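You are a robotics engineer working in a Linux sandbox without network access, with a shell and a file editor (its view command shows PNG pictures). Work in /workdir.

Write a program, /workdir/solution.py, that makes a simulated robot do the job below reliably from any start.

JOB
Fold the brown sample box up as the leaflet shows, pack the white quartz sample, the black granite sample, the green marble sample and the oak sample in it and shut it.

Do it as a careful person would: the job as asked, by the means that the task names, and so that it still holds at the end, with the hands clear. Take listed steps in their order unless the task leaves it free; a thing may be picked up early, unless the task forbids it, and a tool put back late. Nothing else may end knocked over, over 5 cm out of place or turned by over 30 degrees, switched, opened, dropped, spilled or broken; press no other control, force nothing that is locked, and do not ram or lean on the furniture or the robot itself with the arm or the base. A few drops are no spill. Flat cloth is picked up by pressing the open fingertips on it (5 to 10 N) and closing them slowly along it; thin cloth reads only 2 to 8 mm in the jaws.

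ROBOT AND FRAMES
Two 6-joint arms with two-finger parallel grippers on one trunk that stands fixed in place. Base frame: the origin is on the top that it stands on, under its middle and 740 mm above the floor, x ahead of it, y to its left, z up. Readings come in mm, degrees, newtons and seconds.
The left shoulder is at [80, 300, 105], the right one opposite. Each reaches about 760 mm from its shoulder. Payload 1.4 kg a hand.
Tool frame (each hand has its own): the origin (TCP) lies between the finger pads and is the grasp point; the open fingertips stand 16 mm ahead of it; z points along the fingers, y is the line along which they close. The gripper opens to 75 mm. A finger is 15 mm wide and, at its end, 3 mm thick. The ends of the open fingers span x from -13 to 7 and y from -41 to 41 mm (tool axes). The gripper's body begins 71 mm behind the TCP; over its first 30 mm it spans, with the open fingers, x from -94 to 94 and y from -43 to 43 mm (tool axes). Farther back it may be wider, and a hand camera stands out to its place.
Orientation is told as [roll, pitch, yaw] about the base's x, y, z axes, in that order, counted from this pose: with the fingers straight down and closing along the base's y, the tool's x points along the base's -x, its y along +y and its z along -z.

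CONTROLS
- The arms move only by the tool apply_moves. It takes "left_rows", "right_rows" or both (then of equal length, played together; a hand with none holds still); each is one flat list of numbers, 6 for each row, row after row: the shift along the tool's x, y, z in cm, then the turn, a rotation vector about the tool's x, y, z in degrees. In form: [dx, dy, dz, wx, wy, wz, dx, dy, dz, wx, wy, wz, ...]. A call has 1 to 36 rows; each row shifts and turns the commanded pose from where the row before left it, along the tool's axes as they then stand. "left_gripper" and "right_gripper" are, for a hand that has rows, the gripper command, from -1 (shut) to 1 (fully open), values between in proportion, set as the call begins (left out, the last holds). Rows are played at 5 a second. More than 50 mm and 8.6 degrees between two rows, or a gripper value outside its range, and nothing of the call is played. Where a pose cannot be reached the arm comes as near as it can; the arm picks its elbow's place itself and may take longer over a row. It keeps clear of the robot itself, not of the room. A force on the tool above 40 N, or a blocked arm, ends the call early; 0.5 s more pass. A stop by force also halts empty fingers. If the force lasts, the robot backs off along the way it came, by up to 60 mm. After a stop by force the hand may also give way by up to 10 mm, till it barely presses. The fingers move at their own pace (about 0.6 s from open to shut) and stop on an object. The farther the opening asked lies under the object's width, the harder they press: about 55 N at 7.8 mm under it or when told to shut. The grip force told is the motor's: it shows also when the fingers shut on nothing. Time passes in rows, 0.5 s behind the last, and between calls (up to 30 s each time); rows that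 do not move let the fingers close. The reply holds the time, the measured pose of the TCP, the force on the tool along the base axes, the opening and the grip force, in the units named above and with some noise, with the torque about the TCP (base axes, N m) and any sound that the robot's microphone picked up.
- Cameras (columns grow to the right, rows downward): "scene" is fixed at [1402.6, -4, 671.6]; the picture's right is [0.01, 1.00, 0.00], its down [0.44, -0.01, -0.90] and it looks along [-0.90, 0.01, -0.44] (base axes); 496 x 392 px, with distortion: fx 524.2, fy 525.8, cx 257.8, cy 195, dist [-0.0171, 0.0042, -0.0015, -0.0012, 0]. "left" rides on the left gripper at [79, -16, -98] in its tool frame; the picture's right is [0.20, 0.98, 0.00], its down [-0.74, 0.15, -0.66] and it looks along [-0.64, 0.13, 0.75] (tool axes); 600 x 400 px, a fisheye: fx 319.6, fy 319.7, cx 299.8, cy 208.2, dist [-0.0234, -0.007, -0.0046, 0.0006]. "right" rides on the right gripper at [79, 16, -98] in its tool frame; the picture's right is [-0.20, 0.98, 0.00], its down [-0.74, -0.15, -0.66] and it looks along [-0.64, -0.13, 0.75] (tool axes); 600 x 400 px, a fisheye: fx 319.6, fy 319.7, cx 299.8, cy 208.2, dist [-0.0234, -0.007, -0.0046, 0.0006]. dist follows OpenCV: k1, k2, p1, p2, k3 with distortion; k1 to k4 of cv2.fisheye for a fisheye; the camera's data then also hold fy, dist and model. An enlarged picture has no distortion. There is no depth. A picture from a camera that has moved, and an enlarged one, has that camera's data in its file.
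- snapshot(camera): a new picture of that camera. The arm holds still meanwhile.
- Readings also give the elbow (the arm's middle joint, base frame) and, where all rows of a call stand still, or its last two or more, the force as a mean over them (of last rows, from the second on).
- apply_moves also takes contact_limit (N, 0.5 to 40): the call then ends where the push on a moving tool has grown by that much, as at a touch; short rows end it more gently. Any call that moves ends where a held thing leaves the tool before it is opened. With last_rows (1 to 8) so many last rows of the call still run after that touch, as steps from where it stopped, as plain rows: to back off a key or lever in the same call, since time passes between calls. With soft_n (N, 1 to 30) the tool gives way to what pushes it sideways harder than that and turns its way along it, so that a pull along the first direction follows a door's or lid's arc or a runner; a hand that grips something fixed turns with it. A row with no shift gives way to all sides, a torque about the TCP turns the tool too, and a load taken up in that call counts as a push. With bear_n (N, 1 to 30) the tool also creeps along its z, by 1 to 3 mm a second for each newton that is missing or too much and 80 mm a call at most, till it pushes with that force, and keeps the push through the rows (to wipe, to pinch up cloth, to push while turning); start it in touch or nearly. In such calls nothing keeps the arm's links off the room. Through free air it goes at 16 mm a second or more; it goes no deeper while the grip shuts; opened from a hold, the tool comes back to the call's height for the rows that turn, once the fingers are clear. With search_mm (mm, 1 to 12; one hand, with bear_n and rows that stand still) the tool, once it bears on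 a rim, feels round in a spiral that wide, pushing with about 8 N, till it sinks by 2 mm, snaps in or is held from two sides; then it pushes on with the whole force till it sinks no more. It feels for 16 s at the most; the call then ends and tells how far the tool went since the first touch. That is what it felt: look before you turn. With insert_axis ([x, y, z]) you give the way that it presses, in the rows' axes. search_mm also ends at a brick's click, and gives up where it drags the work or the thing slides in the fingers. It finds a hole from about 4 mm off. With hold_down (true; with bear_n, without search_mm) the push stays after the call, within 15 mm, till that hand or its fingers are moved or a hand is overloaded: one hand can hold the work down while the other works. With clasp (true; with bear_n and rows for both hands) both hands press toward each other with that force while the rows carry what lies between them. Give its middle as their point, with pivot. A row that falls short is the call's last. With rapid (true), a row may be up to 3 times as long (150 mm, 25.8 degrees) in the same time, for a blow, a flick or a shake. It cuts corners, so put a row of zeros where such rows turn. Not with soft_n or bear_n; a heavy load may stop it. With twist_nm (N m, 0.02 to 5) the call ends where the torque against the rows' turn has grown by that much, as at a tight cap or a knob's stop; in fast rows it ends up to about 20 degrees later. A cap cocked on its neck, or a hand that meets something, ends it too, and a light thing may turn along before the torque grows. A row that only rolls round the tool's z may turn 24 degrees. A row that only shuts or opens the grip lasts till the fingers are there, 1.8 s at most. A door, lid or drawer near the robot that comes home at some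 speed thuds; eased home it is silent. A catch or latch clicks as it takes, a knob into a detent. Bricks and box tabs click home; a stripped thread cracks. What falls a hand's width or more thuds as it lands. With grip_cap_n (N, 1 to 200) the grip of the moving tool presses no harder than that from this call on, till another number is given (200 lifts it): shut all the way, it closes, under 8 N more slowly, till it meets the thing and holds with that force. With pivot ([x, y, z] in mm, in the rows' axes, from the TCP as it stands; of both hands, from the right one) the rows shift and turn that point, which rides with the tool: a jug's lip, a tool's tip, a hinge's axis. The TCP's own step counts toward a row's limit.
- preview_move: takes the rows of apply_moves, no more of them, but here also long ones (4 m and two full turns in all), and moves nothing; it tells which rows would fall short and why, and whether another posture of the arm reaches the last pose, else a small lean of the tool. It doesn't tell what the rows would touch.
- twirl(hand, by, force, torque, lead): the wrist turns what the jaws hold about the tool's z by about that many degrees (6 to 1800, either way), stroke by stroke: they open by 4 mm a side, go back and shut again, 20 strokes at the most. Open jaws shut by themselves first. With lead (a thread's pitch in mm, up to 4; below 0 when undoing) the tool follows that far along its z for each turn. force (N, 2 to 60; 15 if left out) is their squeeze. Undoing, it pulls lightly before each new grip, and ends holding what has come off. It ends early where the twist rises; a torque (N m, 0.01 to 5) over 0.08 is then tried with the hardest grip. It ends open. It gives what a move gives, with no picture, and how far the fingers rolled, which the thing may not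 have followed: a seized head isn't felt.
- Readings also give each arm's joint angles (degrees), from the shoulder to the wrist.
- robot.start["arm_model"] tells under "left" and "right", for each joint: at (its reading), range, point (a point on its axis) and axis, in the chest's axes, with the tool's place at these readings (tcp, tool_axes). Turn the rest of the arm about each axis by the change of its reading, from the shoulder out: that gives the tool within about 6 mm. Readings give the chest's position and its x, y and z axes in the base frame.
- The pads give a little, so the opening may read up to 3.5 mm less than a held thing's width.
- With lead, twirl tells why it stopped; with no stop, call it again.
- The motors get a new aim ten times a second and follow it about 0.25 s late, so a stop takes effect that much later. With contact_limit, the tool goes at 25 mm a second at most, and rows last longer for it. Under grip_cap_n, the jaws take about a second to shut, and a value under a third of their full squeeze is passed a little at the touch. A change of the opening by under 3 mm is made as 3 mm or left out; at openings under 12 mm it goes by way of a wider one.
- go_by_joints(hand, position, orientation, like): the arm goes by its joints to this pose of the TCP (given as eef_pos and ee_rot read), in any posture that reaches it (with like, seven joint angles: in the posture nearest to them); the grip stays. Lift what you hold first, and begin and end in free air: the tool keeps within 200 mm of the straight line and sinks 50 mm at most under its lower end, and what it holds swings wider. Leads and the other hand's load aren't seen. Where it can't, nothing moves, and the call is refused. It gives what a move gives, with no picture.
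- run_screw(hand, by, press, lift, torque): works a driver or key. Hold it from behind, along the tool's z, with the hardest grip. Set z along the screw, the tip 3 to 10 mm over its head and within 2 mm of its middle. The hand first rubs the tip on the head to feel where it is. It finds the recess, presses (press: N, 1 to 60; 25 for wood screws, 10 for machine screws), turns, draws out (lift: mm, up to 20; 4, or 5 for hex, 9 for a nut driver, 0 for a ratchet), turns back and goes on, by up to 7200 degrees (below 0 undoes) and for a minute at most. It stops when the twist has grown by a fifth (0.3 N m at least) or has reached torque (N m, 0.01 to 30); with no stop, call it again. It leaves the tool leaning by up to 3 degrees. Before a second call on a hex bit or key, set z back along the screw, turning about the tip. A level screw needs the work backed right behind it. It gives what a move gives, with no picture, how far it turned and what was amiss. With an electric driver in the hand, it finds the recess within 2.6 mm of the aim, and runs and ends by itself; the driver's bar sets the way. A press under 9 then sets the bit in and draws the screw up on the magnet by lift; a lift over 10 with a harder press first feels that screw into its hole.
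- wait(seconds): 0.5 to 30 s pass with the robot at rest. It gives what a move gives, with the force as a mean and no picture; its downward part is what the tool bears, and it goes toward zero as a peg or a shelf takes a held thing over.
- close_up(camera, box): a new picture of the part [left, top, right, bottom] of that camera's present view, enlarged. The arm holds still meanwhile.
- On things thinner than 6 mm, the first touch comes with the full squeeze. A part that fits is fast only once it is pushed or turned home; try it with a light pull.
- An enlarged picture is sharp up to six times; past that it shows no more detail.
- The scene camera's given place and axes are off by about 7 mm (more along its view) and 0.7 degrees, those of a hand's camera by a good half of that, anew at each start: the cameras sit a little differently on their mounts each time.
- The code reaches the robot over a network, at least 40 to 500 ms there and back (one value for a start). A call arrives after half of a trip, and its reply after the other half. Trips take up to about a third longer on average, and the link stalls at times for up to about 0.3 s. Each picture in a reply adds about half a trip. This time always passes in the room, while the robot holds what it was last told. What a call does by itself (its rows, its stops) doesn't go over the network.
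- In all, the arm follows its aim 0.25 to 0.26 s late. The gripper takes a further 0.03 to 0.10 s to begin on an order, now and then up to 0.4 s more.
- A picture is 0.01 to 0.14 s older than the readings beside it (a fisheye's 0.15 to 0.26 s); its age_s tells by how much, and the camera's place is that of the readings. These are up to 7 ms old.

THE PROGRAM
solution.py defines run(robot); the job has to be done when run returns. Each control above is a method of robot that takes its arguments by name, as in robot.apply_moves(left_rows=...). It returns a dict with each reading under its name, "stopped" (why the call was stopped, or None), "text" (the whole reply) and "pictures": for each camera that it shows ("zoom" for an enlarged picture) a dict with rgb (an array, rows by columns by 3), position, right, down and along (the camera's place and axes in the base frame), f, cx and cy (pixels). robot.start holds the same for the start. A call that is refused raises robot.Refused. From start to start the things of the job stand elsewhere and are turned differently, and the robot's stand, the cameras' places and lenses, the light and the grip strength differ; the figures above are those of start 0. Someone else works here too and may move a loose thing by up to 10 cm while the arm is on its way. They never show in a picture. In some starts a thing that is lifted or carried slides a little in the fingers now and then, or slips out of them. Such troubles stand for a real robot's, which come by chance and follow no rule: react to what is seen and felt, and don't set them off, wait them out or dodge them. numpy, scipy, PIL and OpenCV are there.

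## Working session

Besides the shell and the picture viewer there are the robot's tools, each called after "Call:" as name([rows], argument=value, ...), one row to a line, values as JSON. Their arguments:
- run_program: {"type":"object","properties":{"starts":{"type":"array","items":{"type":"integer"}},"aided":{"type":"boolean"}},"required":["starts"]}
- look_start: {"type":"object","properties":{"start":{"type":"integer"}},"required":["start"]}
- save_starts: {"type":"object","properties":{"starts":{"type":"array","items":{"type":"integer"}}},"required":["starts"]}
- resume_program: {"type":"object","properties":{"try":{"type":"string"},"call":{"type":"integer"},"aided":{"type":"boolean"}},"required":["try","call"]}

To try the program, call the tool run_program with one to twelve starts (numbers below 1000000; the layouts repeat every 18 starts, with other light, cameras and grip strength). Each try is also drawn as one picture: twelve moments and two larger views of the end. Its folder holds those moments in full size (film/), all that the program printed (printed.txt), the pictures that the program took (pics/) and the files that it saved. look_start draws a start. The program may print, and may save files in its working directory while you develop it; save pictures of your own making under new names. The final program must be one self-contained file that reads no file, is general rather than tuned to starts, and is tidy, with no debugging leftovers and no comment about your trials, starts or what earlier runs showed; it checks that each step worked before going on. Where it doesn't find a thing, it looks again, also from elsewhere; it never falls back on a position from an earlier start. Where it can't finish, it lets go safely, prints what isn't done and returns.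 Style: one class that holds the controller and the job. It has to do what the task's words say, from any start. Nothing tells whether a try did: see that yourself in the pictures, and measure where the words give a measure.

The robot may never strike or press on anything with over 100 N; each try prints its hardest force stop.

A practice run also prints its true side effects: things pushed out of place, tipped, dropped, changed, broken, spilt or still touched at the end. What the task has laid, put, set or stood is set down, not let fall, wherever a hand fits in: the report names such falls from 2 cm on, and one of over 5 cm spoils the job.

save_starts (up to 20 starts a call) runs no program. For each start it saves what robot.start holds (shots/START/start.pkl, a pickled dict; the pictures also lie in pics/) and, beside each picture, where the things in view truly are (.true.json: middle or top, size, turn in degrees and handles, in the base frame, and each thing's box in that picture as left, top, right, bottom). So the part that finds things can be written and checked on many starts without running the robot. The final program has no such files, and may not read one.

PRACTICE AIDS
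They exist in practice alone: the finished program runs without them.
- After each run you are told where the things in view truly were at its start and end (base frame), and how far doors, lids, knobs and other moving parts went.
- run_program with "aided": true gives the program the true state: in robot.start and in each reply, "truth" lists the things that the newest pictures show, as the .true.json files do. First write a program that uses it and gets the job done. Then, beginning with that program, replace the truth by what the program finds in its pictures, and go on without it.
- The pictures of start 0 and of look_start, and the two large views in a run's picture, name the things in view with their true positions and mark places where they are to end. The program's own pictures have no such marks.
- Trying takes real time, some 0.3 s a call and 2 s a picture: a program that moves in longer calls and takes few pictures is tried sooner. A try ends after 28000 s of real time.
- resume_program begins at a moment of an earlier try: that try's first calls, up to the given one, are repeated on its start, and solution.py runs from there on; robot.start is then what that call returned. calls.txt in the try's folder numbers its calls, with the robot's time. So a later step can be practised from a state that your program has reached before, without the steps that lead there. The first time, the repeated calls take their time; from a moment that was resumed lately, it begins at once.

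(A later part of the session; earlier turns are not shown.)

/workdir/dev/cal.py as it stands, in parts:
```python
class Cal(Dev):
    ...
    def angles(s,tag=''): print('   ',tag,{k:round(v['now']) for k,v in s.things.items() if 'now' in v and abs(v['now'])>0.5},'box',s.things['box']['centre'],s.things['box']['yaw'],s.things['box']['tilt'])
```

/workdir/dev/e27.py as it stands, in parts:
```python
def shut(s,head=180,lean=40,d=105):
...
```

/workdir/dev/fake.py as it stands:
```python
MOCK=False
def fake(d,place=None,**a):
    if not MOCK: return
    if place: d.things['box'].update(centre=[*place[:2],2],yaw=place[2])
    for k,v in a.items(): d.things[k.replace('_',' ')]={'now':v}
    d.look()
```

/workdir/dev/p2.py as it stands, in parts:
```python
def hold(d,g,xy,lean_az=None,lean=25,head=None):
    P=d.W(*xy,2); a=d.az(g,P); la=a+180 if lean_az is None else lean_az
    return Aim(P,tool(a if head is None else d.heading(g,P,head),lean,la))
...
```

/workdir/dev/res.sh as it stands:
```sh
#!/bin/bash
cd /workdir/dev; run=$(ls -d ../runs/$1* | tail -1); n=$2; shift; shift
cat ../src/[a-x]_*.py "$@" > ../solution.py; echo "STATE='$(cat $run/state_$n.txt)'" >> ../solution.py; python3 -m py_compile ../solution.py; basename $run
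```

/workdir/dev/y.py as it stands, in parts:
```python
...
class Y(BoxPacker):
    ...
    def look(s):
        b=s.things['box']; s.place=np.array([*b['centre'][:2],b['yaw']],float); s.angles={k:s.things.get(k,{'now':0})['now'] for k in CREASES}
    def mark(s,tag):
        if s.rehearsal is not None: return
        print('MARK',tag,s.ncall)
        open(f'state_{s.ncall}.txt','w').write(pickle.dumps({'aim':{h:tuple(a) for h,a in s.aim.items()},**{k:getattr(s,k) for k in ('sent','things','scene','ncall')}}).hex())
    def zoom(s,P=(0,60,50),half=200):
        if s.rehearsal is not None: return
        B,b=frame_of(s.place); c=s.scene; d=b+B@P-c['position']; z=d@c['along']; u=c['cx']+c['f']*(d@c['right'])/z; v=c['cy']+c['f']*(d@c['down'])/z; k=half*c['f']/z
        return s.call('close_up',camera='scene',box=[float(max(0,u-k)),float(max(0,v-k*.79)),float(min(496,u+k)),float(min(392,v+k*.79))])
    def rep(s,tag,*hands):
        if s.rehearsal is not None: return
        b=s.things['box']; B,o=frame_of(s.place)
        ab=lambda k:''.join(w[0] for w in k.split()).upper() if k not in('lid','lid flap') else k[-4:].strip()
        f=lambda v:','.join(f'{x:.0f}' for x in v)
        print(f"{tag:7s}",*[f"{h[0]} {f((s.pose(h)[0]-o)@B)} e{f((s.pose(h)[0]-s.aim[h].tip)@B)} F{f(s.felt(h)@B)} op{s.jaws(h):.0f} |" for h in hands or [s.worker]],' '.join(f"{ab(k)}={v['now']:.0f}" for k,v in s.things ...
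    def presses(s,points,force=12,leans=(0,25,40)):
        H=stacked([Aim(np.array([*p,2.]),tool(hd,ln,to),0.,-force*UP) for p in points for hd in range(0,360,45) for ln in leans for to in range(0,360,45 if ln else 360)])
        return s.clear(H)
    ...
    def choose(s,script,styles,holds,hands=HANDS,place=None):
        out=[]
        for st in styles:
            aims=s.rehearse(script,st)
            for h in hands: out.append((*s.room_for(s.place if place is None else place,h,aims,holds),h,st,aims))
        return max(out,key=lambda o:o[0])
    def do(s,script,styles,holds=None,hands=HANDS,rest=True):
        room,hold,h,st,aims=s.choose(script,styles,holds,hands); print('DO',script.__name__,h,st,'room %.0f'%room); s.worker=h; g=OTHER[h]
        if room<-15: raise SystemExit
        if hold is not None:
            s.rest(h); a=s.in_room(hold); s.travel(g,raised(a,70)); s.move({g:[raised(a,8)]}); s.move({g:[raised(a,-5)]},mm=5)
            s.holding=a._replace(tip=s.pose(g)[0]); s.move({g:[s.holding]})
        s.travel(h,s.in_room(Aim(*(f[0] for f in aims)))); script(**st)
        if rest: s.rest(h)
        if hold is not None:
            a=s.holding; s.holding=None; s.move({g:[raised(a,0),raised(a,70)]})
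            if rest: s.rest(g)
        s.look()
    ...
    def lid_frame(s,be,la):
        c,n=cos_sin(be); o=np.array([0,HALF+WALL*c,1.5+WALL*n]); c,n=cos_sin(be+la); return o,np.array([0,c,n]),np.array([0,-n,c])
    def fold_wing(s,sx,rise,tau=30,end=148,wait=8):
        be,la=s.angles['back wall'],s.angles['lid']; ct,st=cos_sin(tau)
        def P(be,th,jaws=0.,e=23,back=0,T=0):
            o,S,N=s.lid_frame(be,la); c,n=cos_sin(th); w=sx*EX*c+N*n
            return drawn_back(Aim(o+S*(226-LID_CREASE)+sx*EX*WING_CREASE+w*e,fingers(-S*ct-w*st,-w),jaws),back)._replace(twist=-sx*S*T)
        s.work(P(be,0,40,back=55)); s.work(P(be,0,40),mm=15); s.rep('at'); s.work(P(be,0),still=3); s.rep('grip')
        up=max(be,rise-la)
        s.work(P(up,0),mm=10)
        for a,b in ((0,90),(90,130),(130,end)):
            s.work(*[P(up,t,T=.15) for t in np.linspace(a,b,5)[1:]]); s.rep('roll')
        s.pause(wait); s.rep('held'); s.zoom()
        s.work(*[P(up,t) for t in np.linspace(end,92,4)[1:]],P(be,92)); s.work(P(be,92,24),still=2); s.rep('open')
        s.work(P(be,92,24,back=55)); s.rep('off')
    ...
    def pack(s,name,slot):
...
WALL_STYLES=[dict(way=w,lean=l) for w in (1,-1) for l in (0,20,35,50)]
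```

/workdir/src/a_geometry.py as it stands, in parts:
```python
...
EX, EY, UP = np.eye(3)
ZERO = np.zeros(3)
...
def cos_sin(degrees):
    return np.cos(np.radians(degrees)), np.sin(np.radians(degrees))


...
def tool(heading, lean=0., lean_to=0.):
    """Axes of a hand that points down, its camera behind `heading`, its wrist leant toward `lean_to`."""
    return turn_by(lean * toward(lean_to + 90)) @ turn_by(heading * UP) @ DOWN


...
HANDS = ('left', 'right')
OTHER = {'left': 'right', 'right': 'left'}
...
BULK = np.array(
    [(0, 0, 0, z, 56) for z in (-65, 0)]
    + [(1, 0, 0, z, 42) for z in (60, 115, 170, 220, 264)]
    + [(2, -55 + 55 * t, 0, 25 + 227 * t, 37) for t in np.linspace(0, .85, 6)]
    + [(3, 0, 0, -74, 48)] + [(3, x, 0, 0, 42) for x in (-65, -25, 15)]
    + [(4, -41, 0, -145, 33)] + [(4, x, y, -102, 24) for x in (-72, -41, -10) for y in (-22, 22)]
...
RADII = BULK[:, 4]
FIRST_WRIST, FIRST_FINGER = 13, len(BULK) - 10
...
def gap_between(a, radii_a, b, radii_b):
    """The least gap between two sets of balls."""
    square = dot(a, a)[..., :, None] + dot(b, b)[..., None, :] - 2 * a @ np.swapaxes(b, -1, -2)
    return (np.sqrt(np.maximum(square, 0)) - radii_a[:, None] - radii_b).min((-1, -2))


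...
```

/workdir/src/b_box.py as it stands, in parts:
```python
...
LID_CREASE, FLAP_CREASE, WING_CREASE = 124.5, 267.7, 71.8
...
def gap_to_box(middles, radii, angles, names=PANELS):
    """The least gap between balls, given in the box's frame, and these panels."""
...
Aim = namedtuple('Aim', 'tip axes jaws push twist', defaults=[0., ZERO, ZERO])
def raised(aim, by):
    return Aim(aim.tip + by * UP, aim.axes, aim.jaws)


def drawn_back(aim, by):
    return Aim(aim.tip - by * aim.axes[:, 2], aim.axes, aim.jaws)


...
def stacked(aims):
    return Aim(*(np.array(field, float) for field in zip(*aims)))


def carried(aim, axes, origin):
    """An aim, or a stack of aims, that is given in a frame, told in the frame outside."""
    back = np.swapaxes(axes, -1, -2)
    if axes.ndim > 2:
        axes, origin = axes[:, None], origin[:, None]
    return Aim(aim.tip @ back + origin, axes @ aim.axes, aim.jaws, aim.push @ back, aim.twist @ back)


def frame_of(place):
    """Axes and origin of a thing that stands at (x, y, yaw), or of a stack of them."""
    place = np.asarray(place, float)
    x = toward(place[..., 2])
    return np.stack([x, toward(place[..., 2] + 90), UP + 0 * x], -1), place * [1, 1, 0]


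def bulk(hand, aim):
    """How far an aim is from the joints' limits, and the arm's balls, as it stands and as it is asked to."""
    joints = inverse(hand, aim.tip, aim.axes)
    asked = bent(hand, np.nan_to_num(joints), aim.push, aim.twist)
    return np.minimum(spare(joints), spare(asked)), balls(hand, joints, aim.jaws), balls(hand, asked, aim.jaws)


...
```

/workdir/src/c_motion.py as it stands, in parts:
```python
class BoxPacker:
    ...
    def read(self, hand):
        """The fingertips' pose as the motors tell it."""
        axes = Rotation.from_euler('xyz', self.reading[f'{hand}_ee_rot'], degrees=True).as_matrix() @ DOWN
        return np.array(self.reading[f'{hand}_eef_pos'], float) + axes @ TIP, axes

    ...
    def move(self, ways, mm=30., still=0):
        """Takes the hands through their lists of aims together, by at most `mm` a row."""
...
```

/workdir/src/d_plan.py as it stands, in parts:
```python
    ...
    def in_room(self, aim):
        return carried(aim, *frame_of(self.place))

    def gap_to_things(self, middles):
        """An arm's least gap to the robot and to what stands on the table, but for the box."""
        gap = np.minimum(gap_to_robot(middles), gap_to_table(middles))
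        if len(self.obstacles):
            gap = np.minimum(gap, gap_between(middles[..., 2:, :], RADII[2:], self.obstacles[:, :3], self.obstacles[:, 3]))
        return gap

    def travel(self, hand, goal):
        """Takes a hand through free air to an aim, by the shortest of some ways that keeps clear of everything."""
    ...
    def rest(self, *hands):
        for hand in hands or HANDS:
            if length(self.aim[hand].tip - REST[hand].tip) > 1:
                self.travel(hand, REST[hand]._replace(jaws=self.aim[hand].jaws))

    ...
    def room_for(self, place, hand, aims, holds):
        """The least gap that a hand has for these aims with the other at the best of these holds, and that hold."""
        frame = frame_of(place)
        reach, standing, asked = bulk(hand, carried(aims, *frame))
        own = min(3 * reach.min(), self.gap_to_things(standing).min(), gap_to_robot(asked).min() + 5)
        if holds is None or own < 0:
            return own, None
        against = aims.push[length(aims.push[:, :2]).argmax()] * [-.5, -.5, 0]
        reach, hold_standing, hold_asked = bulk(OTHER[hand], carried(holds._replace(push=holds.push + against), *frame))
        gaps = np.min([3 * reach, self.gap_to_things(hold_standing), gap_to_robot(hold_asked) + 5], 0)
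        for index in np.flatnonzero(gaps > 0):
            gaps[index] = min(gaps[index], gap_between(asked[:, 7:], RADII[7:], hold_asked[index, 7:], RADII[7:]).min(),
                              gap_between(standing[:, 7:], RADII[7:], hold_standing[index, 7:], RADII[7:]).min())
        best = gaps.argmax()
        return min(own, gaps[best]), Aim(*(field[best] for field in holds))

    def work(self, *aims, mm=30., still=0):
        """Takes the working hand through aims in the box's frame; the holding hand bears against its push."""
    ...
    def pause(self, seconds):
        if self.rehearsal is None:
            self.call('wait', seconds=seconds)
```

```bash
cd /workdir/dev; cat > e28.py <<'E'
def clasp_way(s,sx,R,be,w0,d=100,e=19,F=3.5):
    def P(be,la,w,f,out=0,T=0):
        o,S,N=s.lid_frame(be,la); c,n=cos_sin(w); m=sx*EX*n-N*c
        return Aim(o+S*d+sx*EX*(WING_CREASE+e*c+out)+N*e*n+m*4,R,0.,-f*sx*EX+T*N)
    return [[P(be,0,w0,0,25)],[P(be,0,w0,0,3),P(be,0,100,F)],[P(b,0,100,F,T=.3) for b in np.linspace(be,90,5)[1:]]]+[[P(90,l,100,F,T=.6) for l in ls] for ls in ((15,30),(40,50),(60,70))]+[[P(90,70,85,0,25)]]
def tuck(s,A,B):
    def F(la,ph,e,push,R,X,back=0):
        o,S,N=s.lid_frame(90,la); c,n=cos_sin(ph); f=S*c+N*n; m=-S*n+N*c
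        return Aim(o+S*(FLAP_CREASE-LID_CREASE)+f*e-m*(4+back)+X*EX,R,0.,m*push)
    def P(la,R,X,push=ZERO,n=-2):
        o,S,N=s.lid_frame(90,la); return Aim(o+S*85+N*n+X*EX,R,0.,push)
    Bx,o=frame_of(s.place); ang=dict(s.angles,**{'back wall':90,'lid':70,'lid flap':100}); cand={h:[] for h in HANDS}; tops={h:[] for h in HANDS}
    for h,hd,ln,to,X in product(HANDS,range(0,360,45),(35,50,65),(-90,-60,-120,-30,-150,-15,-165),(-35,0,35)):
        R=tool(hd,ln,to); way=[F(70,60,28,0,R,X,25),F(70,60,28,0,R,X),F(70,80,28,2,R,X),F(70,106,28,3.5,R,X),F(78,104,22,4,R,X),F(78,104,16,0,R,X,30)]
        r,m,k=bulk(h,s.in_room(stacked(way)))
        if r.min()<3: continue
        g=gap_to_box((m[3:5,:FIRST_FINGER]-o)@Bx,RADII[:FIRST_FINGER],ang).min()
        sel=[i for i in range(FIRST_FINGER,len(BULK)) if BULK[i,3]<-6]; g2=gap_to_box((m[3,sel]-o)@Bx,RADII[sel],ang)
        cand[h].append((min(3*r.min(),s.gap_to_things(m).min(),g,g2*6+10),(hd,ln,to,X),way,k))
    for h,hd,ln,to,X in product(HANDS,range(0,360,45),(25,40),range(0,360,45),(0,)):
        R=tool(hd,ln,to); way=[P(70,R,X,n=-50),P(70,R,X),P(78,R,X,-2*UP),P(85,R,X,-4*UP),P(90,R,X,-8*UP)]
        r,m,k=bulk(h,s.in_room(stacked(way))); sel=[i for i in range(FIRST_FINGER,len(BULK)) if BULK[i,3]<-6]; g2=gap_to_box((m[1,sel]-o)@Bx,RADII[sel],ang)
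        tops[h].append((min(3*r.min(),s.gap_to_things(m).min(),g2*6+10),(hd,ln,to,X),way,k))
    best=[]
    for B in HANDS:
        for a in sorted(tops[OTHER[B]],key=lambda c:-c[0])[:15]:
            for b in sorted(cand[B],key=lambda c:-c[0])[:15]: best.append((min(a[0],b[0],gap_between(a[3][[1,2]],RADII,b[3][[3,4]],RADII).min()),B,a,b))
    room,B,a,b=max(best,key=lambda c:c[0]); A=OTHER[B]; print('TUCK',room,B,a[:2],b[:2]); way=[s.in_room(x) for x in b[2]]; top=[s.in_room(x) for x in a[2]]
    s.rest(B); s.travel(A,top[0]); s.move({A:[top[1]]},mm=10)
    s.travel(B,way[0]); s.zoom((0,0,50),130); s.rep('ready',A,B)
    for a in way[1:4]: s.move({B:[a]},mm=8); s.rep('tuck',A,B)
    s.zoom((0,0,50),130)
    s.move({B:[way[4]],A:[top[2]]},mm=6); s.rep('down',A,B); s.zoom((0,0,50),130)
    s.move({B:[way[5]]},mm=10); s.rep('out',A,B)
    s.move({B:[raised(drawn_back(way[5],20),20)]})
    for t in top[3:]: s.move({A:[t]},mm=8); s.rep('press',A)
    s.move({A:[raised(top[4],0),raised(top[4],60)]},mm=10); s.zoom((0,0,50),130); s.rep('off',A); s.pause(10); s.zoom((0,0,50),130); s.rep('later',A)
def run(robot):
    d=Y(robot); d.hide=('LFE','RFE','IW','WT','FW','LBE','RBE')
    d.do(d.shift_box,[dict(w,to=(340,-40,95)) for w in WALL_STYLES]); fake(d,(340,-40,95)); d.zoom(); d.look(); d.mark('turned')
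    ways={}
    for h,sx,w in (('left',1,'right lid wing'),('right',-1,'left lid wing')):
        out=[]
        for hd,ln,dt in product((90,270),(35,45),(-20,0,20)):
            W=clasp_way(d,sx,tool(hd,ln,90-90*sx+dt),d.angles['back wall'],d.angles[w]); r,m,k=bulk(h,d.in_room(stacked(sum(W,[]))))
            out.append((min(3*r.min(),d.gap_to_things(m).min(),40)-abs(dt)/4,hd,ln,dt,W))
        b=max(out,key=lambda o:o[0]); print(h,b[:4]); ways[h]=[[d.in_room(a) for a in w] for w in b[4]]
    for h in HANDS: d.travel(h,ways[h][0][0])
    for i in range(1,len(ways['left'])):
        d.move({h:ways[h][i] for h in HANDS},mm=14); d.zoom((0,30,80),170); d.rep('clasp',*HANDS)
    d.look(); d.mark('ajar'); fake(d,back_wall=90,lid=70,left_lid_wing=90)
    tuck(d,'left','right')
E
./res.sh 055 395 y.py fake.py e28.py; time python3 mock.py && echo ok
```

```text
055_start6
DO shift_box left {'way': 1, 'lean': 20, 'to': (340, -40, 95)} room 65
MARK turned 404
left (40.0, 270, 35, 0)
right (np.float64(29.708777375480977), 270, 35, 0)
MARK ajar 418
TUCK 9.295029680271927 left (np.float64(108.34575190069968), (0, 25, 135, 0)) (np.float64(9.295029680271927), (0, 50, -30, 35))
ok
real	0m3.039s
user	0m2.332s
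sys	0m0.257s
```

Call:
resume_program(try="runs/055_start6", call=395, aided=true)

```text
start 6: the program ran to its end; ended at 867 s after 42 calls; force stops 0; side effects: none; picture: runs/056_start6/film.png
truly, at the start (base frame, mm): brown sample box middle [239.0, -90.0, 2.0], turned 73.0 degrees; white quartz sample middle [400.0, 159.0, 14.0], turned -176.0 degrees; brown sample box inside top [237.0, -89.0, 3.0], turned 73.0 degrees; black granite sample middle [308.0, 244.0, 14.0], turned -176.0 degrees; green marble sample middle [321.0, 148.0, 14.0], turned -168.0 degrees; oak sample middle [388.0, 254.0, 14.0], turned -175.0 degrees; blue sample tray middle [354.0, 201.0, 6.0], turned -172.0 degrees; brown sample box left front ear middle [307.0, -216.0, 2.0], turned to -0.0 degrees (shut 90.0, open 0.0); brown sample box inner wall middle [387.0, -135.0, 2.0], turned to -0.0 degrees (shut 90.0, open 0.0); brown sample box wall top middle [361.0, -127.0, 2.0], turned to -0.0 degrees (shut 90.0, open 0.0); brown sample box front wall middle [335.0, -119.0, 2.0], turned to -0.0 degrees (shut 90.0, open 0.0); brown sample box left side middle [209.0, -186.0, 2.0], turned to -0.0 degrees (shut 90.0, open 0.0); brown sample box right front ear middle [366.0, -24.0, 2.0], turned to -0.0 degrees (shut 90.0, open 0.0); brown sample box right side middle [268.0, 6.0, 2.0], turned to -0.0 degrees (shut 90.0, open 0.0); brown sample box left back ear middle [114.0, -157.0, 2.0], turned to 0.0 degrees (shut 90.0, open 0.0); brown sample box right back ear middle [172.0, 35.0, 2.0], turned to 0.0 degrees (shut 90.0, open 0.0)
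truly, at the end (base frame, mm): brown sample box middle [344.0, -40.0, 2.0], turned 97.0 degrees; white quartz sample middle [318.0, -73.0, 13.0], turned -172.0 degrees; brown sample box inside top [343.0, -41.0, 3.0], turned 97.0 degrees; black granite sample middle [308.0, -14.0, 13.0], turned -79.0 degrees; green marble sample middle [373.0, -62.0, 13.0], turned -172.0 degrees; oak sample middle [364.0, -6.0, 13.0], turned -172.0 degrees; brown sample box wall top middle [417.0, -32.0, 50.0], turned to 83.6 degrees (shut 90.0, open 0.0); brown sample box front wall middle [421.0, -32.0, 26.0], turned to 89.4 degrees (shut 90.0, open 0.0); brown sample box inner wall middle [413.0, -32.0, 27.0], turned to 95.4 degrees (shut 90.0, open 0.0); brown sample box left side middle [353.0, -116.0, 26.0], turned to 91.1 degrees (shut 90.0, open 0.0); brown sample box right side middle [336.0, 35.0, 26.0], turned to 91.0 degrees (shut 90.0, open 0.0); brown sample box left back ear middle [277.0, -98.0, 25.0], turned to 89.7 degrees (shut 90.0, open 0.0); brown sample box right back ear middle [270.0, 1.0, 25.0], turned to 98.2 degrees (shut 90.0, open 0.0); brown sample box back wall middle [250.0, -51.0, 17.0], turned to 39.3 degrees (shut 90.0, open 0.0); brown sample box lid middle [176.0, -60.0, 77.0], turned to -0.2 degrees (shut 90.0, open 0.0); brown sample box left lid wing middle [193.0, -132.0, 93.0], turned to 83.6 degrees (shut 90.0, open 0.0)
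truly, parts that move: brown sample box left front ear turns from 90 (shut) to 0 (open) degrees: -0 at the start, -0 to 89.9 on the way, 89.6 at the end; brown sample box inner wall turns from 90 (shut) to 0 (open) degrees: -0 at the start, -0 to 96.3 on the way, 95.4 at the end; brown sample box wall top turns from 90 (shut) to 0 (open) degrees: -0 at the start, -0 to 84.7 on the way, 83.6 at the end; brown sample box front wall turns from 90 (shut) to 0 (open) degrees: -0 at the start, -0 to 90.5 on the way, 89.4 at the end; brown sample box left side turns from 90 (shut) to 0 (open) degrees: -0 at the start, -0 to 91.2 on the way, 91.1 at the end; brown sample box right front ear turns from 90 (shut) to 0 (open) degrees: -0 at the start, -0 to 89.9 on the way, 89.6 at the end; brown sample box right side turns from 90 (shut) to 0 (open) degrees: -0 at the start, -0 to 91.2 on the way, 91 at the end; brown sample box left back ear turns from 90 (shut) to 0 (open) degrees: 0 at the start, 0 to 89.8 on the way, 89.7 at the end
DO shift_box left {'way': 1, 'lean': 20, 'to': (340, -40, 95)} room 65
slid    l -19,-24,25 e-3,-1,2 F0,0,-0 op9 | LS=91 RS=91 BW=38 RLW=93 LLW=74 flap=58 | 345 -41 2 97 0 
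MARK turned 404
left (40.0, 270, 45, 0)
right (np.float64(24.11720002267117), 270, 35, 0)
clasp   l 69,182,112 e-3,1,4 F-3,-0,-0 op0 | r -70,181,113 e3,0,4 F4,-0,-2 op0 | LS=91 RS=91 BW=39 RLW=107 LLW=101 flap=58 | 344 -41 2 97 0 
clasp   l 62,55,159 e-10,-2,9 F1,-0,0 op0 | r -61,56,156 e11,-1,7 F0,-0,-0 op0 | LS=91 RS=91 BW=39 RLW=93 LLW=84 flap=58 | 344 -40 2 97 0 
clasp   l 63,10,134 e-9,0,7 F0,-0,0 op0 | r -60,10,132 e13,1,6 F-0,-0,0 op0 | LS=91 RS=91 BW=39 RLW=93 LLW=84 flap=58 | 344 -40 2 97 0 
clasp   l 64,-14,107 e-8,-1,8 F-0,0,-0 op0 | r -60,-12,105 e13,1,6 F0,-0,-0 op0 | LS=91 RS=91 BW=39 RLW=93 LLW=84 flap=58 | 344 -40 2 97 0 
clasp   l 63,-24,72 e-9,0,7 F-0,-0,-0 op0 | r -60,-24,73 e13,-0,7 F0,-0,-1 op0 | LS=91 RS=91 BW=39 RLW=93 LLW=84 flap=58 | 344 -40 2 97 0 
clasp   l 101,-23,66 e-1,1,-0 F1,-0,1 op0 | r -99,-24,68 e4,0,2 F-1,-0,0 op0 | LS=91 RS=91 BW=39 RLW=93 LLW=84 flap=58 | 344 -40 2 97 0 
MARK ajar 418
TUCK 16.79824919354544 left (np.float64(108.3457519006997), (0, 25, 135, 0)) (np.float64(16.79824919354544), (315, 50, -30, 35))
ready   r 0,-2,83 e0,0,3 F0,-1,-1 op0 | l 33,-98,104 e-2,-0,2 F1,0,0 op0 | LS=91 RS=91 BW=39 RLW=93 LLW=84 flap=58 | 344 -40 2 97 0 
tuck    r 0,-2,83 e0,0,3 F0,-1,-1 op0 | l 35,-82,82 e-0,0,-1 F0,0,0 op0 | LS=91 RS=91 BW=39 RLW=93 LLW=84 flap=58 | 344 -40 2 97 0 
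tuck    r 0,-2,83 e0,0,3 F0,-1,-1 op0 | l 36,-68,71 e1,8,-5 F0,0,0 op0 | LS=91 RS=91 BW=39 RLW=93 LLW=84 flap=58 | 344 -40 2 97 0 
tuck    r 0,-2,83 e0,0,3 F0,-1,-1 op0 | l 36,-50,70 e1,14,-1 F-0,0,-0 op0 | LS=91 RS=91 BW=39 RLW=93 LLW=84 flap=58 | 344 -40 2 97 0 
down    r -3,-2,64 e-3,5,-5 F0,-0,-1 op0 | l 34,-50,62 e-1,16,5 F-0,0,-0 op0 | LS=91 RS=91 BW=39 RLW=93 LLW=84 flap=58 | 344 -40 2 97 0 
out     r -3,-2,64 e-3,5,-5 F0,-0,-1 op0 | l 34,-95,65 e-1,2,3 F1,0,-0 op0 | LS=91 RS=91 BW=39 RLW=93 LLW=84 flap=58 | 344 -40 2 97 0 
press   r -7,4,46 e-7,12,-13 F0,-0,-1 op0 | LS=91 RS=91 BW=39 RLW=93 LLW=84 flap=58 | 344 -40 2 97 0 
press   r -15,17,26 e-15,25,-26 F0,-0,-1 op0 | LS=91 RS=91 BW=39 RLW=93 LLW=84 flap=58 | 344 -40 2 97 0 
off     r 1,-9,109 e1,-0,-3 F-0,0,1 op0 | LS=91 RS=91 BW=39 RLW=93 LLW=84 flap=58 | 344 -40 2 97 0 
later   r 1,-8,109 e1,0,-2 F-0,0,1 op0 | LS=91 RS=91 BW=39 RLW=93 LLW=84 flap=58 | 344 -40 2 97 0
```

```bash
cd /workdir/dev; python3 - <<'E'
s=open('e28.py').read()
s=s[:s.index('def run(robot)')]
s=s.replace("def tuck(s,A,B):","def tuck(s,A,B,Ra):").replace("for h,hd,ln,to,X in product(HANDS,range(0,360,45),(25,40),range(0,360,45),(0,)):\n        R=tool(hd,ln,to);","for h,hd,ln,to,X in [(A,0,0,0,0)]:\n        R=Ra;").replace("for B in HANDS:\n","for B in [B]:\n").replace("s.rest(B); s.travel(A,top[0]); s.move({A:[top[1]]},mm=10)","s.move({A:[top[1]]},mm=10)")
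s+='''
def run(robot):
    d=s=Y(robot); d.hide=('LFE','RFE','IW','WT','FW','LBE','RBE'); A,B='left','right'; be=38; d.worker=A
    def P(be,la,n=-2,push=ZERO,d=100,hd=180,to=60):
        o,S,N=s.lid_frame(be,la)
        return Aim(o+S*d+N*n,tool(hd,np.interp(be+la,[100,160],[42,28]),to),0.,push)
    out=[]
    for hd,to in product((135,180,225),(45,60,75,90)):
        way=[P(be,0,-5,d=185,hd=hd,to=to),P(be,0,-22,d=160,hd=hd,to=to),P(90,0,d=118,hd=hd,to=to),P(90,70,d=85,hd=hd,to=to),P(90,90,d=85,hd=hd,to=to)]
        r,m,k=bulk(A,s.in_room(stacked(way))); out.append((min(3*r.min(),s.gap_to_things(m).min()),hd,to))
    print(sorted(out)[::-1][:6]); _,hd,to=max(o for o in out if o[1]==180 and o[2]>=60); Q=lambda *a,**k:P(*a,**k,hd=hd,to=to)
    s.travel(A,s.in_room(Q(be,0,-5,d=185))); s.work(Q(be,0,-22,d=160),Q(be,0,-14,d=135)); s.rep('under')
    s.work(Q(60,0,-6,d=125),Q(75,0,d=120),Q(90,0,d=118),Q(90,15,d=110),Q(90,30,d=100,push=-EY),mm=16); s.zoom((0,30,80),170); s.rep('up'); d.look(); fake(d,back_wall=90,lid=30)
    def W(la,w,f,out=0):
        o,S,N=s.lid_frame(90,la); c,n=cos_sin(w); return s.in_room(Aim(o+S*100-EX*(WING_CREASE+22*c+out+4)+N*22*n,tool(270,40,180),0.,f*EX))
    s.travel(B,W(30,74,0,25)); s.move({B:[W(30,74,0),W(30,102,2)]},mm=8); s.rep('wing',A,B)
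    for la in (45,58,68): s.move({A:[s.in_room(Q(90,la,d=90,push=-UP))],B:[W(la,102,2)]},mm=10); s.rep('shut',A,B)
    s.move({B:[W(68,90,0,30)]}); s.zoom((0,30,80),170); s.rep('ajar',A,B); d.look(); d.mark('ajar'); fake(d,back_wall=90,lid=68)
    tuck(d,A,B,Q(90,70).axes)
'''
open('e29.py','w').write(s)
E
./res.sh 056 404 y.py fake.py e29.py; time python3 mock.py && echo ok
```

```text
056_start6
[(np.float64(-38.17145626452697), 135, 60), (np.float64(-42.30796063646451), 135, 75), (np.float64(-46.304902599428324), 180, 60), (np.float64(-49.384251809433366), 135, 90), (np.float64(-53.2710568608051), 135, 45), (np.float64(-53.70526322088941), 225, 90)]
MARK ajar 415
TUCK -14.539073961951026 right (np.float64(93.57774667777349), (0, 0, 0, 0)) (np.float64(-14.539073961951026), (225, 50, -165, 35))Traceback (most recent call last):
  File "/workdir/dev/mock.py", line 31, in <module>
    g[sys.argv[1] if len(sys.argv)>1 else 'run'](m)
    ~~~~~~~~~~~~~~~~~~~~~~~~~~~~~~~~~~~~~~~~~~~~^^^
  File "solution.py", line 717, in run
    tuck(d,A,B,Q(90,70).axes)
    ~~~~^^^^^^^^^^^^^^^^^^^^^
  File "solution.py", line 691, in tuck
    s.travel(B,way[0]); s.zoom((0,0,50),130); s.rep('ready',A,B)
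    ~~~~~~~~^^^^^^^^^^
  File "solution.py", line 448, in travel
    raise RuntimeError(f'no free way for the {hand} hand')
RuntimeError: no free way for the right hand

real	0m3.334s
user	0m2.008s
sys	0m0.232s
```

```bash
cd /workdir/dev; python3 - <<'E'
s=open('e27.py').read()
s=s[:s.index('def run(robot)')]
s+='''
def push_wing(s,sx,head,lean,to,wait=2):
    R=tool(head,lean,90-90*sx+to)
    def P(d,n,push=ZERO): return Aim(np.array([sx*(WING_CREASE+d),205,n]),R,0.,push)
    s.work(raised(P(38,24),45)); s.work(P(38,22)); s.work(P(10,25),P(-5,27,-2*sx*EX),P(-20,22,-2*sx*EX-2*UP),mm=8); s.rep('push')
    s.work(P(-27,7,-6*UP),mm=6); s.rep('push'); s.pause(wait)
    s.work(P(-15,30),P(10,60),mm=12); s.rep('off')
Y.push_wing=push_wing
def run(robot):
    d=Y(robot); d.hide=('LFE','RFE','IW','WT','FW','LBE','RBE')
    for sx in (-1,1):
        d.angles['back wall']=0; H=d.presses([(-sx*40,200),(-sx*40,150),(0,135),(-sx*40,110)],leans=(0,20,35)); d.look()
        d.do(d.push_wing,[dict(sx=sx,head=h,lean=l,to=0) for h in (0,90,180,270) for l in (0,15,25)],H); print(d.lasthold)
    d.do(d.shift_box,[dict(w,to=(385,-50,115)) for w in WALL_STYLES]); fake(d,(385,-50,115))
    d.do(d.raise_back,WALL_STYLES); fake(d,back_wall=40)
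    d.do(d.shift_box,[dict(w,to=(375,-25,145)) for w in WALL_STYLES]); fake(d,(375,-25,145)); d.zoom(); d.look(); d.mark('raised')
    for n,p in zip(('white quartz sample','black granite sample','green marble sample','oak sample'),((-30,30),(30,30),(-30,-22),(30,-22))): d.pack(n,p)
    d.rest(); d.zoom(); d.look(); d.mark('packed')
    close(d)
def close(d):
    room,_,h,st,aims=d.choose(d.shut,[dict(lean=l) for l in (36,45)],None); print(room,h,st); d.worker=h
    d.travel(h,d.in_room(Aim(*(f[0] for f in aims)))); P=d.shut(**st); d.zoom((0,0,50),130); d.look(); d.mark('ajar'); fake(d,back_wall=90,lid=70)
    if d.angles['lid']>60: tuck(d,P,h,OTHER[h])
'''
open('e30.py','w').write(s)
s=open('y.py').read()
s=s.replace("s.rest(h); a=s.in_room(hold); s.travel(g,raised(a,70));","s.rest(h); a=s.in_room(hold); s.lasthold=hold.tip,hold.axes[:,2]; s.travel(g,raised(a,90));")
open('y.py','w').write(s)
E
./res.sh 048 300 y.py fake.py e30.py; time python3 mock.py | grep -v '^\[\|^0' && echo ok
```

```text
048_start6
DO push_wing right {'sx': -1, 'head': 180, 'lean': 0, 'to': 0} room 42
(array([ 40., 110.,   2.]), array([-0.2,  0.2, -0.9]))
DO push_wing left {'sx': 1, 'head': 90, 'lean': 15, 'to': 0} room 44
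(array([-40., 110.,   2.]), array([ 0.2, -0.2, -0.9]))
DO shift_box left {'way': 1, 'lean': 20, 'to': (385, -50, 115)} room 71
DO raise_back left {'way': 1, 'lean': 50} room 5
DO shift_box left {'way': 1, 'lean': 20, 'to': (375, -25, 145)} room 71
MARK raised 357
PACK white quartz sample left 3.3868963729555954 [1, 2, 12, np.float64(1.7956321243185318)]
PACK black granite sample left 12.69660680435263 [1, 3, 0, np.float64(4.232202268117543)]
PACK green marble sample left 15.669068527910824 [1, 2, 12, np.float64(5.889689509303608)]
PACK oak sample left 15.669068527911005 [1, 2, 12, np.float64(5.889689509303668)]
MARK packed 395
44.10354121771596 right {'lean': 36}
MARK ajar 403
TUCK 42.51880098942773 [270, 50, -60, 30]
ok
real	0m2.676s
user	0m2.375s
sys	0m0.103s
```

Call:
resume_program(try="runs/048_start6", call=300, aided=true)

```text
start 6: the program crashed; ended at 640 s after 19 calls; force stops 0; side effects: sample box back is still touched; sample box left back ear is still touched; picture: runs/057_start6/film.png
truly, at the start (base frame, mm): brown sample box middle [239.0, -90.0, 2.0], turned 73.0 degrees; white quartz sample middle [400.0, 159.0, 14.0], turned -176.0 degrees; brown sample box inside top [237.0, -89.0, 3.0], turned 73.0 degrees; black granite sample middle [308.0, 244.0, 14.0], turned -176.0 degrees; green marble sample middle [321.0, 148.0, 14.0], turned -168.0 degrees; oak sample middle [388.0, 254.0, 14.0], turned -175.0 degrees; blue sample tray middle [354.0, 201.0, 6.0], turned -172.0 degrees; brown sample box left front ear middle [307.0, -216.0, 2.0], turned to -0.0 degrees (shut 90.0, open 0.0); brown sample box inner wall middle [387.0, -135.0, 2.0], turned to -0.0 degrees (shut 90.0, open 0.0); brown sample box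 wall top middle [361.0, -127.0, 2.0], turned to -0.0 degrees (shut 90.0, open 0.0); brown sample box front wall middle [335.0, -119.0, 2.0], turned to -0.0 degrees (shut 90.0, open 0.0); brown sample box left side middle [209.0, -186.0, 2.0], turned to -0.0 degrees (shut 90.0, open 0.0); brown sample box right front ear middle [366.0, -24.0, 2.0], turned to -0.0 degrees (shut 90.0, open 0.0); brown sample box right side middle [268.0, 6.0, 2.0], turned to -0.0 degrees (shut 90.0, open 0.0); brown sample box left back ear middle [114.0, -157.0, 2.0], turned to 0.0 degrees (shut 90.0, open 0.0); brown sample box right back ear middle [172.0, 35.0, 2.0], turned to 0.0 degrees (shut 90.0, open 0.0)
truly, at the end (base frame, mm): brown sample box middle [402.0, -28.0, 15.0], turned 145.0 degrees; white quartz sample middle [400.0, 159.0, 14.0], turned -176.0 degrees; brown sample box inside top [401.0, -29.0, 17.0], turned 145.0 degrees; black granite sample middle [308.0, 244.0, 14.0], turned -176.0 degrees; green marble sample middle [321.0, 148.0, 14.0], turned -168.0 degrees; oak sample middle [388.0, 254.0, 14.0], turned -175.0 degrees; brown sample box left back ear middle [401.0, -114.0, 26.0], turned to 100.4 degrees (shut 90.0, open 0.0); brown sample box back wall middle [345.0, -109.0, 2.0], turned to 10.5 degrees (shut 90.0, open 0.0); brown sample box left lid wing middle [345.0, -229.0, 20.0], turned to 98.4 degrees (shut 90.0, open 0.0); brown sample box lid middle [290.0, -187.0, 2.0], turned to 0.1 degrees (shut 90.0, open 0.0); brown sample box right back ear middle [320.0, -58.0, 26.0], turned to 99.5 degrees (shut 90.0, open 0.0); brown sample box left side middle [462.0, -75.0, 39.0], turned to 91.2 degrees (shut 90.0, open 0.0); brown sample box right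 lid wing middle [228.0, -147.0, 20.0], turned to 84.5 degrees (shut 90.0, open 0.0); brown sample box right side middle [337.0, 13.0, 39.0], turned to 91.2 degrees (shut 90.0, open 0.0); brown sample box lid flap middle [243.0, -254.0, 18.0], turned to 58.1 degrees (shut 90.0, open 0.0); brown sample box inner wall middle [439.0, 25.0, 53.0], turned to 95.3 degrees (shut 90.0, open 0.0)
truly, parts that move: brown sample box left front ear turns from 90 (shut) to 0 (open) degrees: -0 at the start, -0 to 89.6 on the way, 89.6 at the end; brown sample box inner wall turns from 90 (shut) to 0 (open) degrees: -0 at the start, -0 to 95.3 on the way, 95.3 at the end; brown sample box wall top turns from 90 (shut) to 0 (open) degrees: -0 at the start, -0 to 83.8 on the way, 83.8 at the end; brown sample box front wall turns from 90 (shut) to 0 (open) degrees: -0 at the start, -0 to -0 on the way, -0 at the end; brown sample box left side turns from 90 (shut) to 0 (open) degrees: -0 at the start, -0 to 91.2 on the way, 91.2 at the end; brown sample box right front ear turns from 90 (shut) to 0 (open) degrees: -0 at the start, -0 to 89.6 on the way, 89.6 at the end; brown sample box right side turns from 90 (shut) to 0 (open) degrees: -0 at the start, -0 to 91.2 on the way, 91.2 at the end; brown sample box left back ear turns from 90 (shut) to 0 (open) degrees: 0 at the start, 0 to 100.4 on the way, 100.4 at the end
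DO push_wing right {'sx': -1, 'head': 180, 'lean': 0, 'to': 0} room 42
push    r -55,207,22 e-3,2,-0 F2,-0,-2 op0 | LS=91 RS=91 BW=11 RLW=84 LLW=143 flap=58 | 402 -28 16 145 11 
push    r -49,206,5 e-4,1,-2 F0,-0,-5 op0 | LS=91 RS=91 BW=11 RLW=84 LLW=172 flap=58 | 402 -28 16 145 11 
off     r -82,205,60 e0,0,0 F0,-0,-0 op0 | LS=91 RS=91 BW=11 RLW=84 LLW=98 flap=58 | 402 -28 16 145 11 
(array([ 40., 110.,   2.]), array([-0.2,  0.2, -0.9]))
DO push_wing left {'sx': 1, 'head': 90, 'lean': 15, 'to': 0} room 44
['left hand out of reach, approached as far as the arm can: row 15 (row 15: the arm would meet the other arm; short by 31.0 mm and 8.0 degrees)']
Traceback (most recent call last):
  File "solution.py", line 705, in run
    d.do(d.push_wing,[dict(sx=sx,head=h,lean=l,to=0) for h in (0,90,180,270) for l in (0,15,25)],H); print(d.lasthold)
    ~~~~^^^^^^^^^^^^^^^^^^^^^^^^^^^^^^^^^^^^^^^^^^^^^^^^^^^^^^^^^^^^^^^^^^^^^^^^^^^^^^^^^^^^^^^^^^^
  File "solution.py", line 549, in do
    s.travel(h,s.in_room(Aim(*(f[0] for f in aims)))); script(**st)
    ~~~~~~~~^^^^^^^^^^^^^^^^^^^^^^^^^^^^^^^^^^^^^^^^^
  File "solution.py", line 449, in travel
    self.move({hand: best[1]}, mm=48)
    ~~~~~~~~~^^^^^^^^^^^^^^^^^^^^^^^^
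  File "solution.py", line 379, in move
    self.play(poses)
    ~~~~~~~~~^^^^^^^
  File "solution.py", line 409, in play
    raise RuntimeError(reply['stopped'] or 'a move fell short')
RuntimeError: a move fell short
```

```bash
cd /workdir/dev; sed -i 's/for l in (0,15,25)\],H);/for l in (0,15,25)],H,hands=["right"]);/' e30.py; ./res.sh 048 300 y.py fake.py e30.py; python3 mock.py | head -4
```

```text
048_start6
DO push_wing right {'sx': -1, 'head': 180, 'lean': 0, 'to': 0} room 42
(array([ 40., 110.,   2.]), array([-0.2,  0.2, -0.9]))
DO push_wing right {'sx': 1, 'head': 0, 'lean': 15, 'to': 0} room 41
numpy/linalg/_linalg.py:2431: RuntimeWarning: invalid value encountered in det
  r = _umath_linalg.det(a, signature=signature)
Traceback (most recent call last):
  File "/workdir/dev/mock.py", line 31, in <module>
    g[sys.argv[1] if len(sys.argv)>1 else 'run'](m)
    ~~~~~~~~~~~~~~~~~~~~~~~~~~~~~~~~~~~~~~~~~~~~^^^
  File "solution.py", line 705, in run
    d.do(d.push_wing,[dict(sx=sx,head=h,lean=l,to=0) for h in (0,90,180,270) for l in (0,15,25)],H,hands=["right"]); print(d.lasthold)
    ~~~~^^^^^^^^^^^^^^^^^^^^^^^^^^^^^^^^^^^^^^^^^^^^^^^^^^^^^^^^^^^^^^^^^^^^^^^^^^^^^^^^^^^^^^^^^^^^^^^^^^^^^^^^^^^
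  File "solution.py", line 547, in do
    s.rest(h); a=s.in_room(hold); s.lasthold=hold.tip,hold.axes[:,2]; s.travel(g,raised(a,90)); s.move({g:[raised(a,8)]}); s.move({g:[raised(a,-5)]},mm=5)
                                                                      ~~~~~~~~^^^^^^^^^^^^^^^^
  File "solution.py", line 449, in travel
    self.move({hand: best[1]}, mm=48)
    ~~~~~~~~~^^^^^^^^^^^^^^^^^^^^^^^^
  File "solution.py", line 362, in move
    turns = {hand: turn_of(a.axes.T @ b.axes) for hand, (a, b) in legs.items()}
                   ~~~~~~~^^^^^^^^^^^^^^^^^^^
  File "solution.py", line 52, in turn_of
    return np.degrees(Rotation.from_matrix(axes).as_rotvec())
                      ~~~~~~~~~~~~~~~~~~~~^^^^^^
  File "scipy/spatial/transform/_rotation.pyx", line 1159, in scipy.spatial.transform._rotation.Rotation.from_matrix
numpy.linalg.LinAlgError: SVD did not converge
```

Call:
resume_program(try="runs/048_start6", call=300, aided=true)

```text
start 6: the program crashed; ended at 627 s after 14 calls; force stops 0; side effects: none; picture: runs/058_start6/film.png
truly, at the start (base frame, mm): brown sample box middle [239.0, -90.0, 2.0], turned 73.0 degrees; white quartz sample middle [400.0, 159.0, 14.0], turned -176.0 degrees; brown sample box inside top [237.0, -89.0, 3.0], turned 73.0 degrees; black granite sample middle [308.0, 244.0, 14.0], turned -176.0 degrees; green marble sample middle [321.0, 148.0, 14.0], turned -168.0 degrees; oak sample middle [388.0, 254.0, 14.0], turned -175.0 degrees; blue sample tray middle [354.0, 201.0, 6.0], turned -172.0 degrees; brown sample box left front ear middle [307.0, -216.0, 2.0], turned to -0.0 degrees (shut 90.0, open 0.0); brown sample box inner wall middle [387.0, -135.0, 2.0], turned to -0.0 degrees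 (shut 90.0, open 0.0); brown sample box wall top middle [361.0, -127.0, 2.0], turned to -0.0 degrees (shut 90.0, open 0.0); brown sample box front wall middle [335.0, -119.0, 2.0], turned to -0.0 degrees (shut 90.0, open 0.0); brown sample box left side middle [209.0, -186.0, 2.0], turned to -0.0 degrees (shut 90.0, open 0.0); brown sample box right front ear middle [366.0, -24.0, 2.0], turned to -0.0 degrees (shut 90.0, open 0.0); brown sample box right side middle [268.0, 6.0, 2.0], turned to -0.0 degrees (shut 90.0, open 0.0); brown sample box left back ear middle [114.0, -157.0, 2.0], turned to 0.0 degrees (shut 90.0, open 0.0); brown sample box right back ear middle [172.0, 35.0, 2.0], turned to 0.0 degrees (shut 90.0, open 0.0)
truly, at the end (base frame, mm): brown sample box middle [403.0, -26.0, 2.0], turned 145.0 degrees; white quartz sample middle [400.0, 159.0, 14.0], turned -176.0 degrees; brown sample box inside top [402.0, -28.0, 3.0], turned 145.0 degrees; black granite sample middle [308.0, 244.0, 14.0], turned -176.0 degrees; green marble sample middle [321.0, 148.0, 14.0], turned -168.0 degrees; oak sample middle [388.0, 254.0, 14.0], turned -175.0 degrees; brown sample box lid flap middle [248.0, -247.0, 63.0], turned to 58.1 degrees (shut 90.0, open 0.0); brown sample box left lid wing middle [349.0, -223.0, 47.0], turned to 98.5 degrees (shut 90.0, open 0.0); brown sample box lid middle [292.0, -185.0, 28.0], turned to -0.2 degrees (shut 90.0, open 0.0); blue sample tray middle [354.0, 201.0, 6.0], turned -172.0 degrees; brown sample box right lid wing middle [232.0, -141.0, 47.0], turned to 84.5 degrees (shut 90.0, open 0.0); brown sample box left back ear middle [401.0, -115.0, 25.0], turned to 89.7 degrees (shut 90.0, open 0.0); brown sample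 box back wall middle [345.0, -108.0, 7.0], turned to 13.1 degrees (shut 90.0, open 0.0); red t-shirt middle [78.0, 531.0, 34.0], its own corners (two of the hem, then the upper outer ends) [[115.0, 537.0, 1.0], [67.0, 503.0, 1.0], [34.0, 442.0, 1.0], [83.0, 598.0, 1.0]], the middle of its top edge [51.0, 509.0, 60.0], 17% lying open; brown sample box right back ear middle [323.0, -54.0, 25.0], turned to 99.5 degrees (shut 90.0, open 0.0); brown sample box right front ear middle [407.0, 61.0, 25.0], turned to 89.6 degrees (shut 90.0, open 0.0)
truly, parts that move: brown sample box left front ear turns from 90 (shut) to 0 (open) degrees: -0 at the start, -0 to -0 on the way, -0 at the end; brown sample box inner wall turns from 90 (shut) to 0 (open) degrees: -0 at the start, -0 to 95.3 on the way, 95.3 at the end; brown sample box wall top turns from 90 (shut) to 0 (open) degrees: -0 at the start, -0 to 83.8 on the way, 83.8 at the end; brown sample box front wall turns from 90 (shut) to 0 (open) degrees: -0 at the start, -0 to -0 on the way, -0 at the end; brown sample box left side turns from 90 (shut) to 0 (open) degrees: -0 at the start, -0 to 91.2 on the way, 91.2 at the end; brown sample box right front ear turns from 90 (shut) to 0 (open) degrees: -0 at the start, -0 to 89.6 on the way, 89.6 at the end; brown sample box right side turns from 90 (shut) to 0 (open) degrees: -0 at the start, -0 to 91.2 on the way, 91.2 at the end; brown sample box left back ear turns from 90 (shut) to 0 (open) degrees: 0 at the start, 0 to 89.8 on the way, 89.7 at the end
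10 RLW=84 LLW=143 flap=58 | 402 -28 15 145 10 
push    r -48,206,5 e-3,1,-2 F0,-0,-5 op0 | LS=91 RS=91 BW=10 RLW=84 LLW=172 flap=58 | 402 -28 15 145 10 
off     r -82,206,60 e-0,1,-0 F0,-0,0 op0 | LS=91 RS=91 BW=10 RLW=84 LLW=98 flap=58 | 402 -28 15 145 10 
(array([ 40., 110.,   2.]), array([-0.2,  0.2, -0.9]))
DO push_wing right {'sx': 1, 'head': 0, 'lean': 15, 'to': 0} room 41
  r = _umath_linalg.det(a, signature=signature)
Traceback (most recent call last):
  File "solution.py", line 705, in run
    d.do(d.push_wing,[dict(sx=sx,head=h,lean=l,to=0) for h in (0,90,180,270) for l in (0,15,25)],H,hands=["right"]); print(d.lasthold)
    ~~~~^^^^^^^^^^^^^^^^^^^^^^^^^^^^^^^^^^^^^^^^^^^^^^^^^^^^^^^^^^^^^^^^^^^^^^^^^^^^^^^^^^^^^^^^^^^^^^^^^^^^^^^^^^^
  File "solution.py", line 547, in do
    s.rest(h); a=s.in_room(hold); s.lasthold=hold.tip,hold.axes[:,2]; s.travel(g,raised(a,90)); s.move({g:[raised(a,8)]}); s.move({g:[raised(a,-5)]},mm=5)
                                                                      ~~~~~~~~^^^^^^^^^^^^^^^^
  File "solution.py", line 449, in travel
    self.move({hand: best[1]}, mm=48)
    ~~~~~~~~~^^^^^^^^^^^^^^^^^^^^^^^^
  File "solution.py", line 362, in move
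    turns = {hand: turn_of(a.axes.T @ b.axes) for hand, (a, b) in legs.items()}
                   ~~~~~~~^^^^^^^^^^^^^^^^^^^
  File "solution.py", line 52, in turn_of
    return np.degrees(Rotation.from_matrix(axes).as_rotvec())
                      ~~~~~~~~~~~~~~~~~~~~^^^^^^
  File "scipy/spatial/transform/_rotation.pyx", line 1159, in scipy.spatial.transform._rotation.Rotation.from_matrix
numpy.linalg.LinAlgError: SVD did not converge
```

```bash
cd /workdir/dev; python3 - <<'E'
p='../src/d_plan.py'; s=open(p).read()
s=s.replace("        gaps = np.min([3 * reach, self","        reach = np.minimum(reach, bulk(OTHER[hand], carried(raised(holds, 90), *frame)._replace(push=0 * holds.push, twist=holds.twist))[0])\n        gaps = np.min([3 * reach, self")
open(p,'w').write(s)
E
./res.sh 048 300 y.py fake.py e30.py; python3 mock.py | grep -v '^\[\|^0'
```

```text
048_start6
DO push_wing right {'sx': -1, 'head': 180, 'lean': 0, 'to': 0} room 42
(array([ 40., 110.,   2.]), array([-0.2,  0.2, -0.9]))
DO push_wing right {'sx': 1, 'head': 0, 'lean': 15, 'to': 0} room 23Traceback (most recent call last):
  File "/workdir/dev/mock.py", line 31, in <module>
    g[sys.argv[1] if len(sys.argv)>1 else 'run'](m)
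    ~~~~~~~~~~~~~~~~~~~~~~~~~~~~~~~~~~~~~~~~~~~~^^^
  File "solution.py", line 706, in run
    d.do(d.push_wing,[dict(sx=sx,head=h,lean=l,to=0) for h in (0,90,180,270) for l in (0,15,25)],H,hands=["right"]); print(d.lasthold)
    ~~~~^^^^^^^^^^^^^^^^^^^^^^^^^^^^^^^^^^^^^^^^^^^^^^^^^^^^^^^^^^^^^^^^^^^^^^^^^^^^^^^^^^^^^^^^^^^^^^^^^^^^^^^^^^^
  File "solution.py", line 550, in do
    s.travel(h,s.in_room(Aim(*(f[0] for f in aims)))); script(**st)
    ~~~~~~~~^^^^^^^^^^^^^^^^^^^^^^^^^^^^^^^^^^^^^^^^^
  File "solution.py", line 448, in travel
    raise RuntimeError(f'no free way for the {hand} hand')
RuntimeError: no free way for the right hand
```

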